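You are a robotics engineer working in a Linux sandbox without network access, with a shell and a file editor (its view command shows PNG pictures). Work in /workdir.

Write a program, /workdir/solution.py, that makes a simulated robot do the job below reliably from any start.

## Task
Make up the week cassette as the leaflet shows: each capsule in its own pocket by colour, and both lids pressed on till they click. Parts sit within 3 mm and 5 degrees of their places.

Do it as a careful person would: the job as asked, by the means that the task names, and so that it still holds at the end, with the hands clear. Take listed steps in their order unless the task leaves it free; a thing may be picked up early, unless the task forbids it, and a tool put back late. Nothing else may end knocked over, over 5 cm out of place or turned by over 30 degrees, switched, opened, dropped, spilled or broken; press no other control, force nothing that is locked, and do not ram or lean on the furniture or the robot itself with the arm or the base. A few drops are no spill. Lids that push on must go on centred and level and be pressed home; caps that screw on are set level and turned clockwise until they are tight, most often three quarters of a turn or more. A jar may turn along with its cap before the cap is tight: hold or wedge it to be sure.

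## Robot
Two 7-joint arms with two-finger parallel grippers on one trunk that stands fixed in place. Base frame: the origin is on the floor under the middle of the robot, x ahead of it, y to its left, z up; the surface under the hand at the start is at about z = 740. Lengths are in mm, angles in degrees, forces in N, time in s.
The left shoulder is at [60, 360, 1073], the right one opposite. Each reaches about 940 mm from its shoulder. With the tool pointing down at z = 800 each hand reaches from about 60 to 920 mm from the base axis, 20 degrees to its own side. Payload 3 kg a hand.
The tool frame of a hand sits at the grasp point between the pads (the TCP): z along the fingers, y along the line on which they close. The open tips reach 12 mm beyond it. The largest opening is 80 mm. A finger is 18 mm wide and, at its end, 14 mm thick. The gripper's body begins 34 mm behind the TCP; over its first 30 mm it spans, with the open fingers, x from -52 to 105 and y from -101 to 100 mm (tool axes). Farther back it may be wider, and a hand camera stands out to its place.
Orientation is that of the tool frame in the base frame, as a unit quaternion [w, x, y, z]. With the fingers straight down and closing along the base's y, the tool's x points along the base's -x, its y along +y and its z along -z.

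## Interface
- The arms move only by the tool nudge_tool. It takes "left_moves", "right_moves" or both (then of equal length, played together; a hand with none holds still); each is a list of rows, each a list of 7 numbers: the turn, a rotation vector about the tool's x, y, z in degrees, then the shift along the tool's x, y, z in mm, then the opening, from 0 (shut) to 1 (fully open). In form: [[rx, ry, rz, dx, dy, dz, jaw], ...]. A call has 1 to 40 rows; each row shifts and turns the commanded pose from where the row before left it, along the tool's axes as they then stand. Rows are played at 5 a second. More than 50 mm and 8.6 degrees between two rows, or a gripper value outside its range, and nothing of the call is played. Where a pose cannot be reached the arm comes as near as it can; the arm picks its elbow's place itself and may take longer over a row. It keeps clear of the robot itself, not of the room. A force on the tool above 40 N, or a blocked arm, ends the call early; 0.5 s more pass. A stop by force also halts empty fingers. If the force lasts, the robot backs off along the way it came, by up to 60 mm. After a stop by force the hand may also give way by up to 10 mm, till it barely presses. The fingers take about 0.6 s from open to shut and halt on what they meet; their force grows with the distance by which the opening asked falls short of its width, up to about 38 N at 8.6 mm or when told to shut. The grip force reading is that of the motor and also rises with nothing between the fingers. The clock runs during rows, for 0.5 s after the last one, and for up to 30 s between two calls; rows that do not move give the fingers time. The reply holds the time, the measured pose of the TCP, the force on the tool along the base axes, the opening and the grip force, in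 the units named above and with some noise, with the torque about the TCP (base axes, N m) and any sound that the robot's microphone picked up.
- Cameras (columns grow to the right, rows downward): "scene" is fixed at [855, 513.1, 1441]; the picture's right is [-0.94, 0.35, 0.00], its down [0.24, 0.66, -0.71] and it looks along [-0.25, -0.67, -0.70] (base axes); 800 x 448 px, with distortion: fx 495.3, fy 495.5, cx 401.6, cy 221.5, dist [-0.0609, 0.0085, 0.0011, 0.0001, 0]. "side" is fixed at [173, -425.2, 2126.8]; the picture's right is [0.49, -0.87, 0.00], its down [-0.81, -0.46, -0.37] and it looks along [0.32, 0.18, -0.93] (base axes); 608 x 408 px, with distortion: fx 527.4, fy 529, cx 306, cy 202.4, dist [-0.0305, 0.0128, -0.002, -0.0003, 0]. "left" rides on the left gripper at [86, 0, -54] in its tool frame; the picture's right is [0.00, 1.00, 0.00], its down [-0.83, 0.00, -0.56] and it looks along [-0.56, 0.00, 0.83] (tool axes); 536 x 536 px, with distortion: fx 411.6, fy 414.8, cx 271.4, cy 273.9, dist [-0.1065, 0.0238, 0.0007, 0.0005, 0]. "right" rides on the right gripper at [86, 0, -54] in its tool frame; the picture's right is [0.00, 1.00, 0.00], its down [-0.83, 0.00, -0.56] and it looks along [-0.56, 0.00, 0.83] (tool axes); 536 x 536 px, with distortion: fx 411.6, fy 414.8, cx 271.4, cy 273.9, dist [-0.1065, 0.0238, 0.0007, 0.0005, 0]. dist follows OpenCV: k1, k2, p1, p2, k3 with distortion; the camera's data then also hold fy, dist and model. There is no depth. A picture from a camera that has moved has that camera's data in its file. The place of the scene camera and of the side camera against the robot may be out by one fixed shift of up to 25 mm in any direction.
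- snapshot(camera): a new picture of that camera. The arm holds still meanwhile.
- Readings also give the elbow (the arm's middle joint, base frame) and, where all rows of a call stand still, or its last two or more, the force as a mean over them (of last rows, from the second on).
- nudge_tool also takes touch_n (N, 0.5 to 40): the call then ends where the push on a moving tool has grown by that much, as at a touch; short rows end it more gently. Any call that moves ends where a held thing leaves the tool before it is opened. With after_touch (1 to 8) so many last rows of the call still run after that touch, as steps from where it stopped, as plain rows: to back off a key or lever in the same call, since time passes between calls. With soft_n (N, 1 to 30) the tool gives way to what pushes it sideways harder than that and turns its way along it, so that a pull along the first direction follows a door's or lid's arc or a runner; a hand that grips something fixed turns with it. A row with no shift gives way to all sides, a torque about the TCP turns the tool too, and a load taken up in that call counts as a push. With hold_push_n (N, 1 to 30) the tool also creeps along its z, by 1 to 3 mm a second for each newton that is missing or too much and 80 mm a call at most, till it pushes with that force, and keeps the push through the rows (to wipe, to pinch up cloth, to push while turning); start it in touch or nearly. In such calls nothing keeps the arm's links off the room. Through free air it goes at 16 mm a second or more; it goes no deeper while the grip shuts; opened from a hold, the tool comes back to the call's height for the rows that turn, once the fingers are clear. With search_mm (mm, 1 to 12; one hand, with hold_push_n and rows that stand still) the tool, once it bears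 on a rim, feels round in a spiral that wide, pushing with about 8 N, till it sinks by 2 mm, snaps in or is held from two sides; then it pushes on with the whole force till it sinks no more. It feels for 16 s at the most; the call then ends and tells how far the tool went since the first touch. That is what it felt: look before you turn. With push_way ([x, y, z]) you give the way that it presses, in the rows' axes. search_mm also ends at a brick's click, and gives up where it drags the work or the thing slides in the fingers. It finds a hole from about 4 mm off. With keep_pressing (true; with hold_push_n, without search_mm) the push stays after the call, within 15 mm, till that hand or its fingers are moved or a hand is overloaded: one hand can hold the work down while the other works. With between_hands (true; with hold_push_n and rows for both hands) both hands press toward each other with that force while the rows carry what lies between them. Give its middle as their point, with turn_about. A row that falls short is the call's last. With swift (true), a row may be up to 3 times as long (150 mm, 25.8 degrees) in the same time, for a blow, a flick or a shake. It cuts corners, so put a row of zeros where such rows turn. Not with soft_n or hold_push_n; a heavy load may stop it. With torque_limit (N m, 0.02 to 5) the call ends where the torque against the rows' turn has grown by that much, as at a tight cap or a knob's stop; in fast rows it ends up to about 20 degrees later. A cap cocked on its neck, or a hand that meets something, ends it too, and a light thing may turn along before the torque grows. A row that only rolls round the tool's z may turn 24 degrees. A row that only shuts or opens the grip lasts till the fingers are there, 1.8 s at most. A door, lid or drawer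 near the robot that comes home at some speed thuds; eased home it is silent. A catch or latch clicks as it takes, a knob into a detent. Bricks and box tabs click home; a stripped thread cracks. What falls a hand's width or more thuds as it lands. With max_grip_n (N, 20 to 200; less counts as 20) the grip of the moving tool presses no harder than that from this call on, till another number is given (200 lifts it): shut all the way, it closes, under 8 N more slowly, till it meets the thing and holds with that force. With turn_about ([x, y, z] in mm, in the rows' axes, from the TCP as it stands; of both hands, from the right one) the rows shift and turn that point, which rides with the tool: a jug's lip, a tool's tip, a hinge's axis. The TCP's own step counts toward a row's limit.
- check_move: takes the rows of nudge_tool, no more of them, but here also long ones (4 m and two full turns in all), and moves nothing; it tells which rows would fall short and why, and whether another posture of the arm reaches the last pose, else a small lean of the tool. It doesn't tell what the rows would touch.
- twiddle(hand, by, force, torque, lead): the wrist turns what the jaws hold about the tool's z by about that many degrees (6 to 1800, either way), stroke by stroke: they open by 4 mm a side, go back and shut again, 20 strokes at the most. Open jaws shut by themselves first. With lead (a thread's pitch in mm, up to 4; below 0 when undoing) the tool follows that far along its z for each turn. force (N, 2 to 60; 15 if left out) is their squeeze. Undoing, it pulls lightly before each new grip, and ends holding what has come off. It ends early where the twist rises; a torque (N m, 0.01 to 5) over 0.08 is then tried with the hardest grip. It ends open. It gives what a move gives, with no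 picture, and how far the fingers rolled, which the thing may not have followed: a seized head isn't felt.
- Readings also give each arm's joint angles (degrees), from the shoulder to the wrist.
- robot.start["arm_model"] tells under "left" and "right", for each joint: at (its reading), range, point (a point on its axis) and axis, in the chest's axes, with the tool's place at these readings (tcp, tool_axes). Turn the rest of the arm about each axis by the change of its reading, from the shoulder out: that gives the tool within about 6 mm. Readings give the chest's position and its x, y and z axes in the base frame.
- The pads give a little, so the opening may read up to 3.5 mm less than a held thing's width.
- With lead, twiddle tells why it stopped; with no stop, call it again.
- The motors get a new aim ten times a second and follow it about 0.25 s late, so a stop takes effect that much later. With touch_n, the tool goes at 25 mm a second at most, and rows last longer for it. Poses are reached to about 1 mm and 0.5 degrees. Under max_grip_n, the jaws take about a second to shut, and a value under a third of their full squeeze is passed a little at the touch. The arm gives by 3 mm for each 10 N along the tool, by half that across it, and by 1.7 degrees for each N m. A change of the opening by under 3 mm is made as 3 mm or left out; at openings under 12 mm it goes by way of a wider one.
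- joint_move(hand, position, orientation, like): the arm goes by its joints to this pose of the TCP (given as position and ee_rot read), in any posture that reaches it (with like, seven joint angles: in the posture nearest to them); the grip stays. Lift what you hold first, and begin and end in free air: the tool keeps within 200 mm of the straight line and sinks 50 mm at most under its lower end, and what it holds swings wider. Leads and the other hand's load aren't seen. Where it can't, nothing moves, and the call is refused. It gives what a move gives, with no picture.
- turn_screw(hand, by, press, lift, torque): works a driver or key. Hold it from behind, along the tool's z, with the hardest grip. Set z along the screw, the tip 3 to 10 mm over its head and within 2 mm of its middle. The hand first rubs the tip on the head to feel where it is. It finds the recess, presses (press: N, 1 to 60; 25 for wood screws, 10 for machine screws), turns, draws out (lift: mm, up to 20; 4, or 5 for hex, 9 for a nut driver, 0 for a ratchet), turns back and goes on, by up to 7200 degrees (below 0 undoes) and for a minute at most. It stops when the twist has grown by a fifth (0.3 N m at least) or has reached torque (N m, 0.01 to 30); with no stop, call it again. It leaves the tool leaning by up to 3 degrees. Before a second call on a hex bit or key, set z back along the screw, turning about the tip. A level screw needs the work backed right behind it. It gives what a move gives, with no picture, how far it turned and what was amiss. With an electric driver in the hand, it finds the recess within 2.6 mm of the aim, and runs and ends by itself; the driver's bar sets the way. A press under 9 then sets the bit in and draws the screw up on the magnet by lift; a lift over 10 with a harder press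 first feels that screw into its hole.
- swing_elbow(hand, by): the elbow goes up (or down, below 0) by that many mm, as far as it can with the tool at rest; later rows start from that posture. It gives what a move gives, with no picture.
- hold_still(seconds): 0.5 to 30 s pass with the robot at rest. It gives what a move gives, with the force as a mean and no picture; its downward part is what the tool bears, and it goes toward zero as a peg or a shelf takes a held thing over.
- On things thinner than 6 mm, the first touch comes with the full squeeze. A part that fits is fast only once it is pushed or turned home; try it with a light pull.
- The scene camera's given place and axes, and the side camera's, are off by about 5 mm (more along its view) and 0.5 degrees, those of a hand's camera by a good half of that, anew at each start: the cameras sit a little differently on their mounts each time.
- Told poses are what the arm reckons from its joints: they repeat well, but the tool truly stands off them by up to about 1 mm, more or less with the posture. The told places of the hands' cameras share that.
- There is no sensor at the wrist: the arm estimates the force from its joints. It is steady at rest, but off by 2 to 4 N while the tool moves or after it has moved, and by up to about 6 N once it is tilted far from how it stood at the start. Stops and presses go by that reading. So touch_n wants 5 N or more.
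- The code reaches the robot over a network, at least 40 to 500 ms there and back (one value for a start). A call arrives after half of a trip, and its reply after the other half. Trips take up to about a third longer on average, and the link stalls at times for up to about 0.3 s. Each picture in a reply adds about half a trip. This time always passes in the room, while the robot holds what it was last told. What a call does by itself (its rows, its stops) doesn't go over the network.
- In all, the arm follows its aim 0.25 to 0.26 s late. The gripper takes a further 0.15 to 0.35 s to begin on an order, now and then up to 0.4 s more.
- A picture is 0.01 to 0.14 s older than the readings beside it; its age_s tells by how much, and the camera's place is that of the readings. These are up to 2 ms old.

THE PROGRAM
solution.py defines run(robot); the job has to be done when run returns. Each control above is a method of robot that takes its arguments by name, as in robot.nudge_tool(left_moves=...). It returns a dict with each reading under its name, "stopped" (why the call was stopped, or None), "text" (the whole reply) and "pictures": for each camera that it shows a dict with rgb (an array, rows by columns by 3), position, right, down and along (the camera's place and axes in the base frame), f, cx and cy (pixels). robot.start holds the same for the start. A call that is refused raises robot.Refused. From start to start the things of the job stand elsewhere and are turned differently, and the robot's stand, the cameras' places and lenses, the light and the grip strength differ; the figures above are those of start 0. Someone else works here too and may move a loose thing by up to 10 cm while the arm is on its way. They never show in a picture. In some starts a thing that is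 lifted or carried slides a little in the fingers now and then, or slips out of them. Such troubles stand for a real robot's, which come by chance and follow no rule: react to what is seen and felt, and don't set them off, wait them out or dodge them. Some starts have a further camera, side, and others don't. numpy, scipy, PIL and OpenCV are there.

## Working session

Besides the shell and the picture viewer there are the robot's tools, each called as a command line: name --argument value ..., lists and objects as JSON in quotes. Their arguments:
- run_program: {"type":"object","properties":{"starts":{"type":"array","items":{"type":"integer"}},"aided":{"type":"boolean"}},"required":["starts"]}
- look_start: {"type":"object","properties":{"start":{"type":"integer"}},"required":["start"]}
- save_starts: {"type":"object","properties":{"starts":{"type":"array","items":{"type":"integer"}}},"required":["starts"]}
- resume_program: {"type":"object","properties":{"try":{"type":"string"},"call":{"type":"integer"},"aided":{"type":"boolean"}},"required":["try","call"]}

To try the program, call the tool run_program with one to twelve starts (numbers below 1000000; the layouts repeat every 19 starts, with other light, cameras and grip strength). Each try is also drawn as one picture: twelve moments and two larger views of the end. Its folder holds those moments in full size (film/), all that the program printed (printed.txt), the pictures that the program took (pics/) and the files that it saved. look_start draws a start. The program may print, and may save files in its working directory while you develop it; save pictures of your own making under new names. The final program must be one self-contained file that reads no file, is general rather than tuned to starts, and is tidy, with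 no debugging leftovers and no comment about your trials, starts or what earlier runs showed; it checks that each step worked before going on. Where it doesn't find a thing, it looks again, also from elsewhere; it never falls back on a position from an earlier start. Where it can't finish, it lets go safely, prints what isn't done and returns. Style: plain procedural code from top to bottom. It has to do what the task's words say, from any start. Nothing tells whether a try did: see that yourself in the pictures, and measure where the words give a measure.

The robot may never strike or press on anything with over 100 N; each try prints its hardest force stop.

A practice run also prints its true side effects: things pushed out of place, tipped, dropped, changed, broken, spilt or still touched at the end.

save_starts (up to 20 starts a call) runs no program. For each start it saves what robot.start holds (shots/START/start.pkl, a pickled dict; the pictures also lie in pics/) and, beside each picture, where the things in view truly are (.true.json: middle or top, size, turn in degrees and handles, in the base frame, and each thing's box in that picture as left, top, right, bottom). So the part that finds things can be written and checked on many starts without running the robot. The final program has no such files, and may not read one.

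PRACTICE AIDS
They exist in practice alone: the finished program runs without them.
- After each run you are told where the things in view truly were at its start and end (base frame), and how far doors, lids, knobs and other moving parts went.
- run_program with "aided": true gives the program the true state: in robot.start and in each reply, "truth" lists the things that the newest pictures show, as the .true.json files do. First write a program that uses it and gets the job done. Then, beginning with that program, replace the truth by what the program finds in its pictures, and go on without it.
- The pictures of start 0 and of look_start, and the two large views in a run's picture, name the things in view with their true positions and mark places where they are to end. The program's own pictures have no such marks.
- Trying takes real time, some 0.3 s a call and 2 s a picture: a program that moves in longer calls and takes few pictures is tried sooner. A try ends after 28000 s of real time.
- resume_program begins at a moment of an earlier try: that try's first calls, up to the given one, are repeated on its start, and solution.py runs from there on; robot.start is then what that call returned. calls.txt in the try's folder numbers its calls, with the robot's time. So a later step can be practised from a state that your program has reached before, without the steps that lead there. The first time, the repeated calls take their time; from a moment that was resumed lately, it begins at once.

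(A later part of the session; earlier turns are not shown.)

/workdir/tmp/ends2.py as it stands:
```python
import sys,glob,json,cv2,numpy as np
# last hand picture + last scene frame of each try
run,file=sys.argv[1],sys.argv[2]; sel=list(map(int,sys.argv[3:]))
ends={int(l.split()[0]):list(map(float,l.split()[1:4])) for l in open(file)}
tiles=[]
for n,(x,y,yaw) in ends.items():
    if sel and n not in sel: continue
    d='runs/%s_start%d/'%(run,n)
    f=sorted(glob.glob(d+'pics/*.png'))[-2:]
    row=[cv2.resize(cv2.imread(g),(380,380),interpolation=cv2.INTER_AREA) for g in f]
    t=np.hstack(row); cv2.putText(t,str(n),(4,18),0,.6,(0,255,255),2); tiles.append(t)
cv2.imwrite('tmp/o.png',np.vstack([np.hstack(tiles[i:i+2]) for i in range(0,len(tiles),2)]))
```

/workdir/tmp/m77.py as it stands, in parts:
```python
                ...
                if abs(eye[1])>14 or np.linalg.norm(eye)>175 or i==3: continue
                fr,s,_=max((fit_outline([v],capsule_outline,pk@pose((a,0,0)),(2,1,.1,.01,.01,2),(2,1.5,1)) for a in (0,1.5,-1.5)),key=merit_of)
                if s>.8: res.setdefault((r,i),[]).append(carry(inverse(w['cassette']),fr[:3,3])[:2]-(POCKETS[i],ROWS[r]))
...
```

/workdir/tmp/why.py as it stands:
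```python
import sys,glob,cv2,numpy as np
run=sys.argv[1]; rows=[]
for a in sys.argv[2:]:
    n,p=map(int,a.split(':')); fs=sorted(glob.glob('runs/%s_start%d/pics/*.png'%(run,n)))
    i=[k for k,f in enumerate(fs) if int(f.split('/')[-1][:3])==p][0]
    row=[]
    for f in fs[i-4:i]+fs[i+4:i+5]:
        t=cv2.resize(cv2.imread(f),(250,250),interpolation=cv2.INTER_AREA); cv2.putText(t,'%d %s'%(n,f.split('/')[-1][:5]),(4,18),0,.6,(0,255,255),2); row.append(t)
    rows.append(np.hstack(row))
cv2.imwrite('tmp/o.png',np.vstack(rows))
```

View /workdir/tmp/o.png

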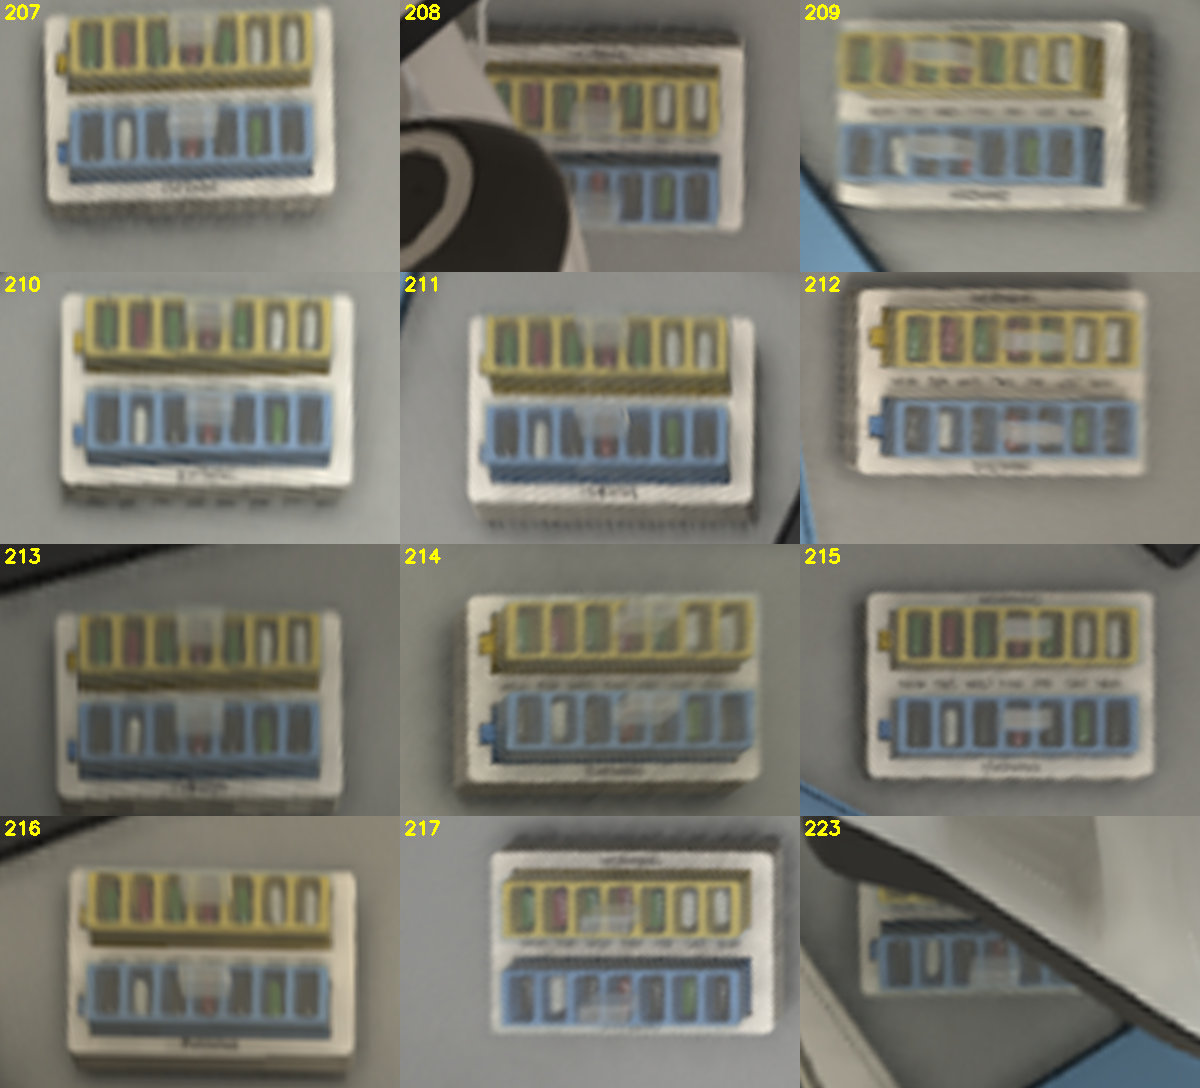

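```bash
cd /workdir && sed -i 's/key=merit_of)/key=lambda q:q[1])/' tmp/m77.py && python3 tmp/m77.py 208 209 210; python3 tmp/ends2.py 077 tmp/end077.txt 208 223; cp tmp/o.png tmp/a.png; python3 tmp/why.py 077 207:122 207:547 207:587 208:480 210:51 210:133 212:499 213:134; python3 -c "
import cv2; i=cv2.imread('tmp/o.png'); cv2.imwrite('tmp/o.png',cv2.resize(i,None,fx=.8,fy=.8,interpolation=cv2.INTER_AREA))"
```

```text
208 right 1.0
   ('evening', 1) truth [1.3 2. ] 2.4 pictures [[0.4, 0.4], [0.4, 0.9]]
   ('morning', 4) truth [0.6 2.3] 2.3 pictures [[-0.1, 0.7]]
   ('morning', 6) truth [2.4 1.8] 3.0 pictures [[0.7, 0.8]]
   measured 12 worst 1.1
209 right 1.0
   ('evening', 1) truth [ 0.8 -2.5] 2.6 pictures []
   ('evening', 2) truth [ 0.8 -3. ] 3.1 pictures [[0.4, -1.7]]
   ('evening', 3) truth [ 1.7 -3. ] 3.4 pictures []
   ('evening', 4) truth [ 1.8 -2.1] 2.8 pictures [[0.8, -1.4]]
   ('evening', 6) truth [-0.1 -2.3] 2.3 pictures [[-0.0, -1.7]]
   measured 11 worst 1.7
210 right 1.0
   ('morning', 0) truth [0.9 3. ] 3.1 pictures [[-0.1, 0.8], [0.1, 0.8]]
   ('morning', 3) truth [-0.1  2.3] 2.3 pictures []
   ('morning', 4) truth [-0.6  2.4] 2.5 pictures [[-0.5, 0.9], [-0.7, 1.2]]
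   ('morning', 6) truth [0.7 2.4] 2.5 pictures [[0.1, 0.7], [0.1, 1.2]]
   measured 7 worst 1.6
```

View /workdir/tmp/a.png

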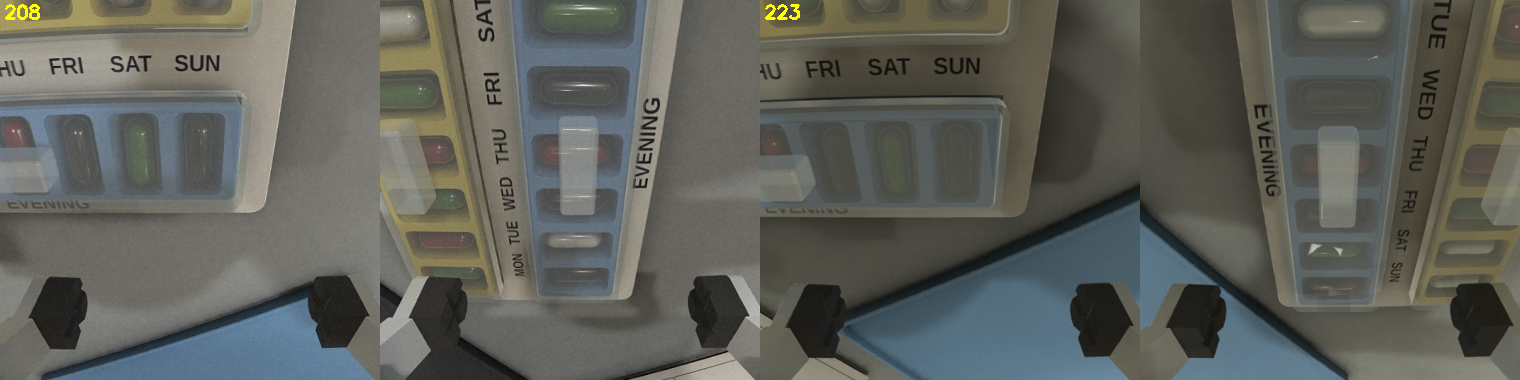

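View /workdir/tmp/o.png

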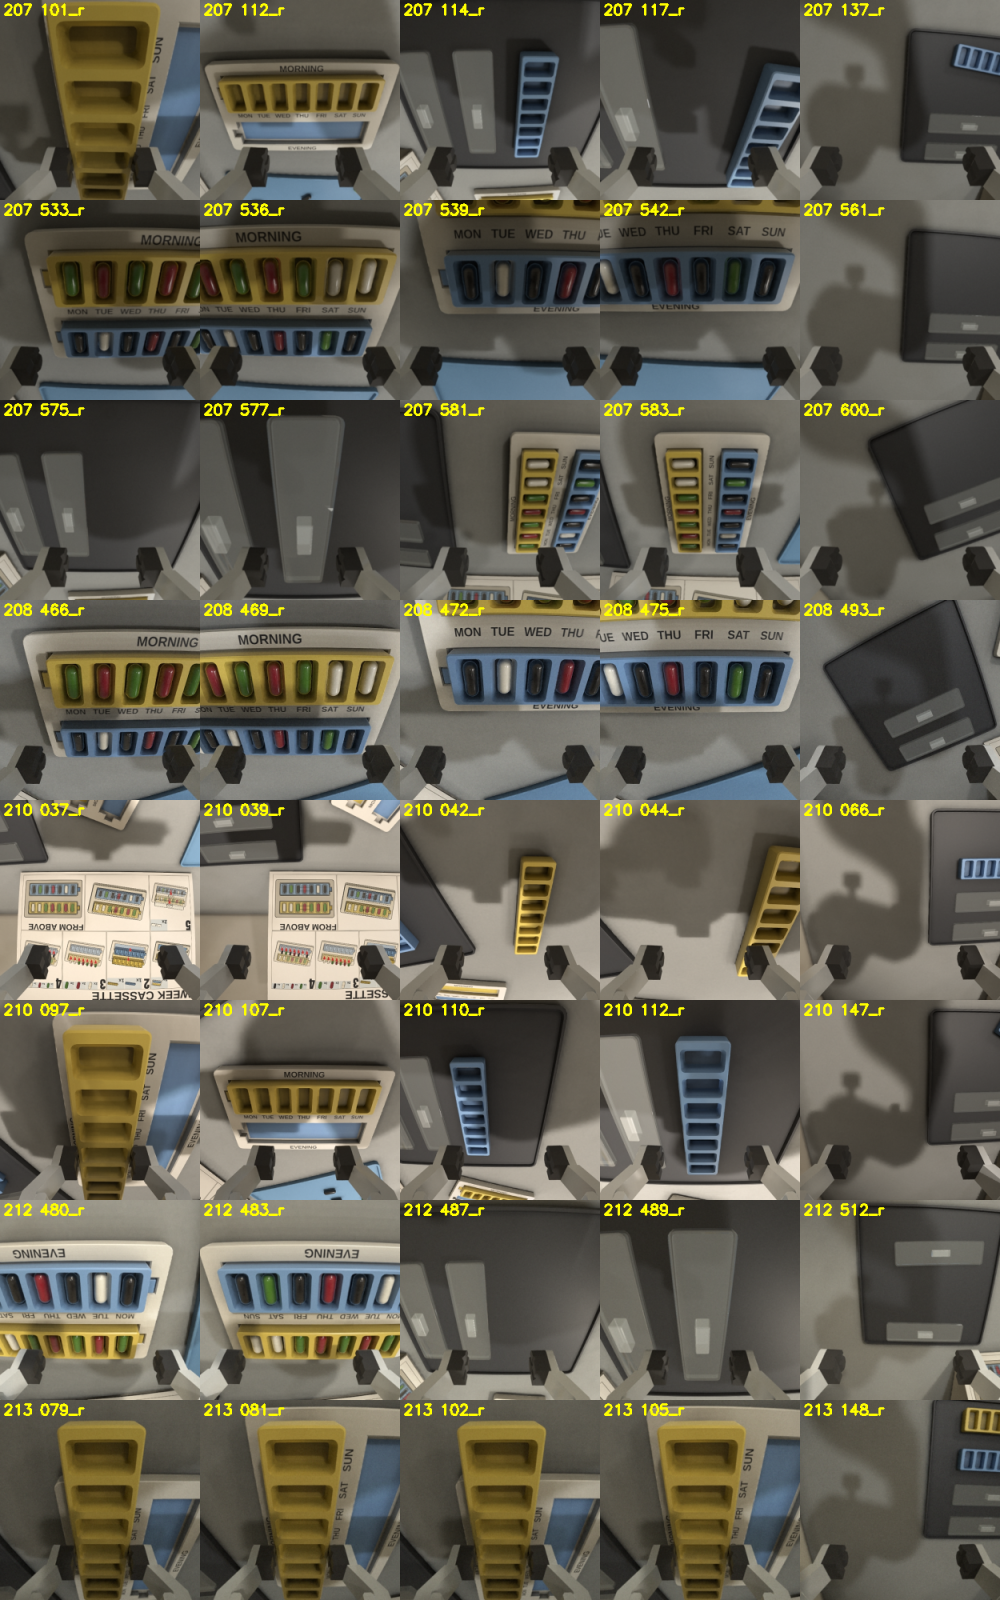

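```bash
cd /workdir && cmp solution.py runs/077_start223/solution.py && cmp solution.py tmp/final_v18.py && echo "solution.py is the tested file"; grep -cE "open\(|truth|imwrite|pickle|DBG" solution.py; grep -n "print(" solution.py | cut -c1-140
```

```text
solution.py is the tested file
0
1979:    print("Not done: " + ", ".join(undone) if undone else "The cassette is made up and both lids have clicked.")
```

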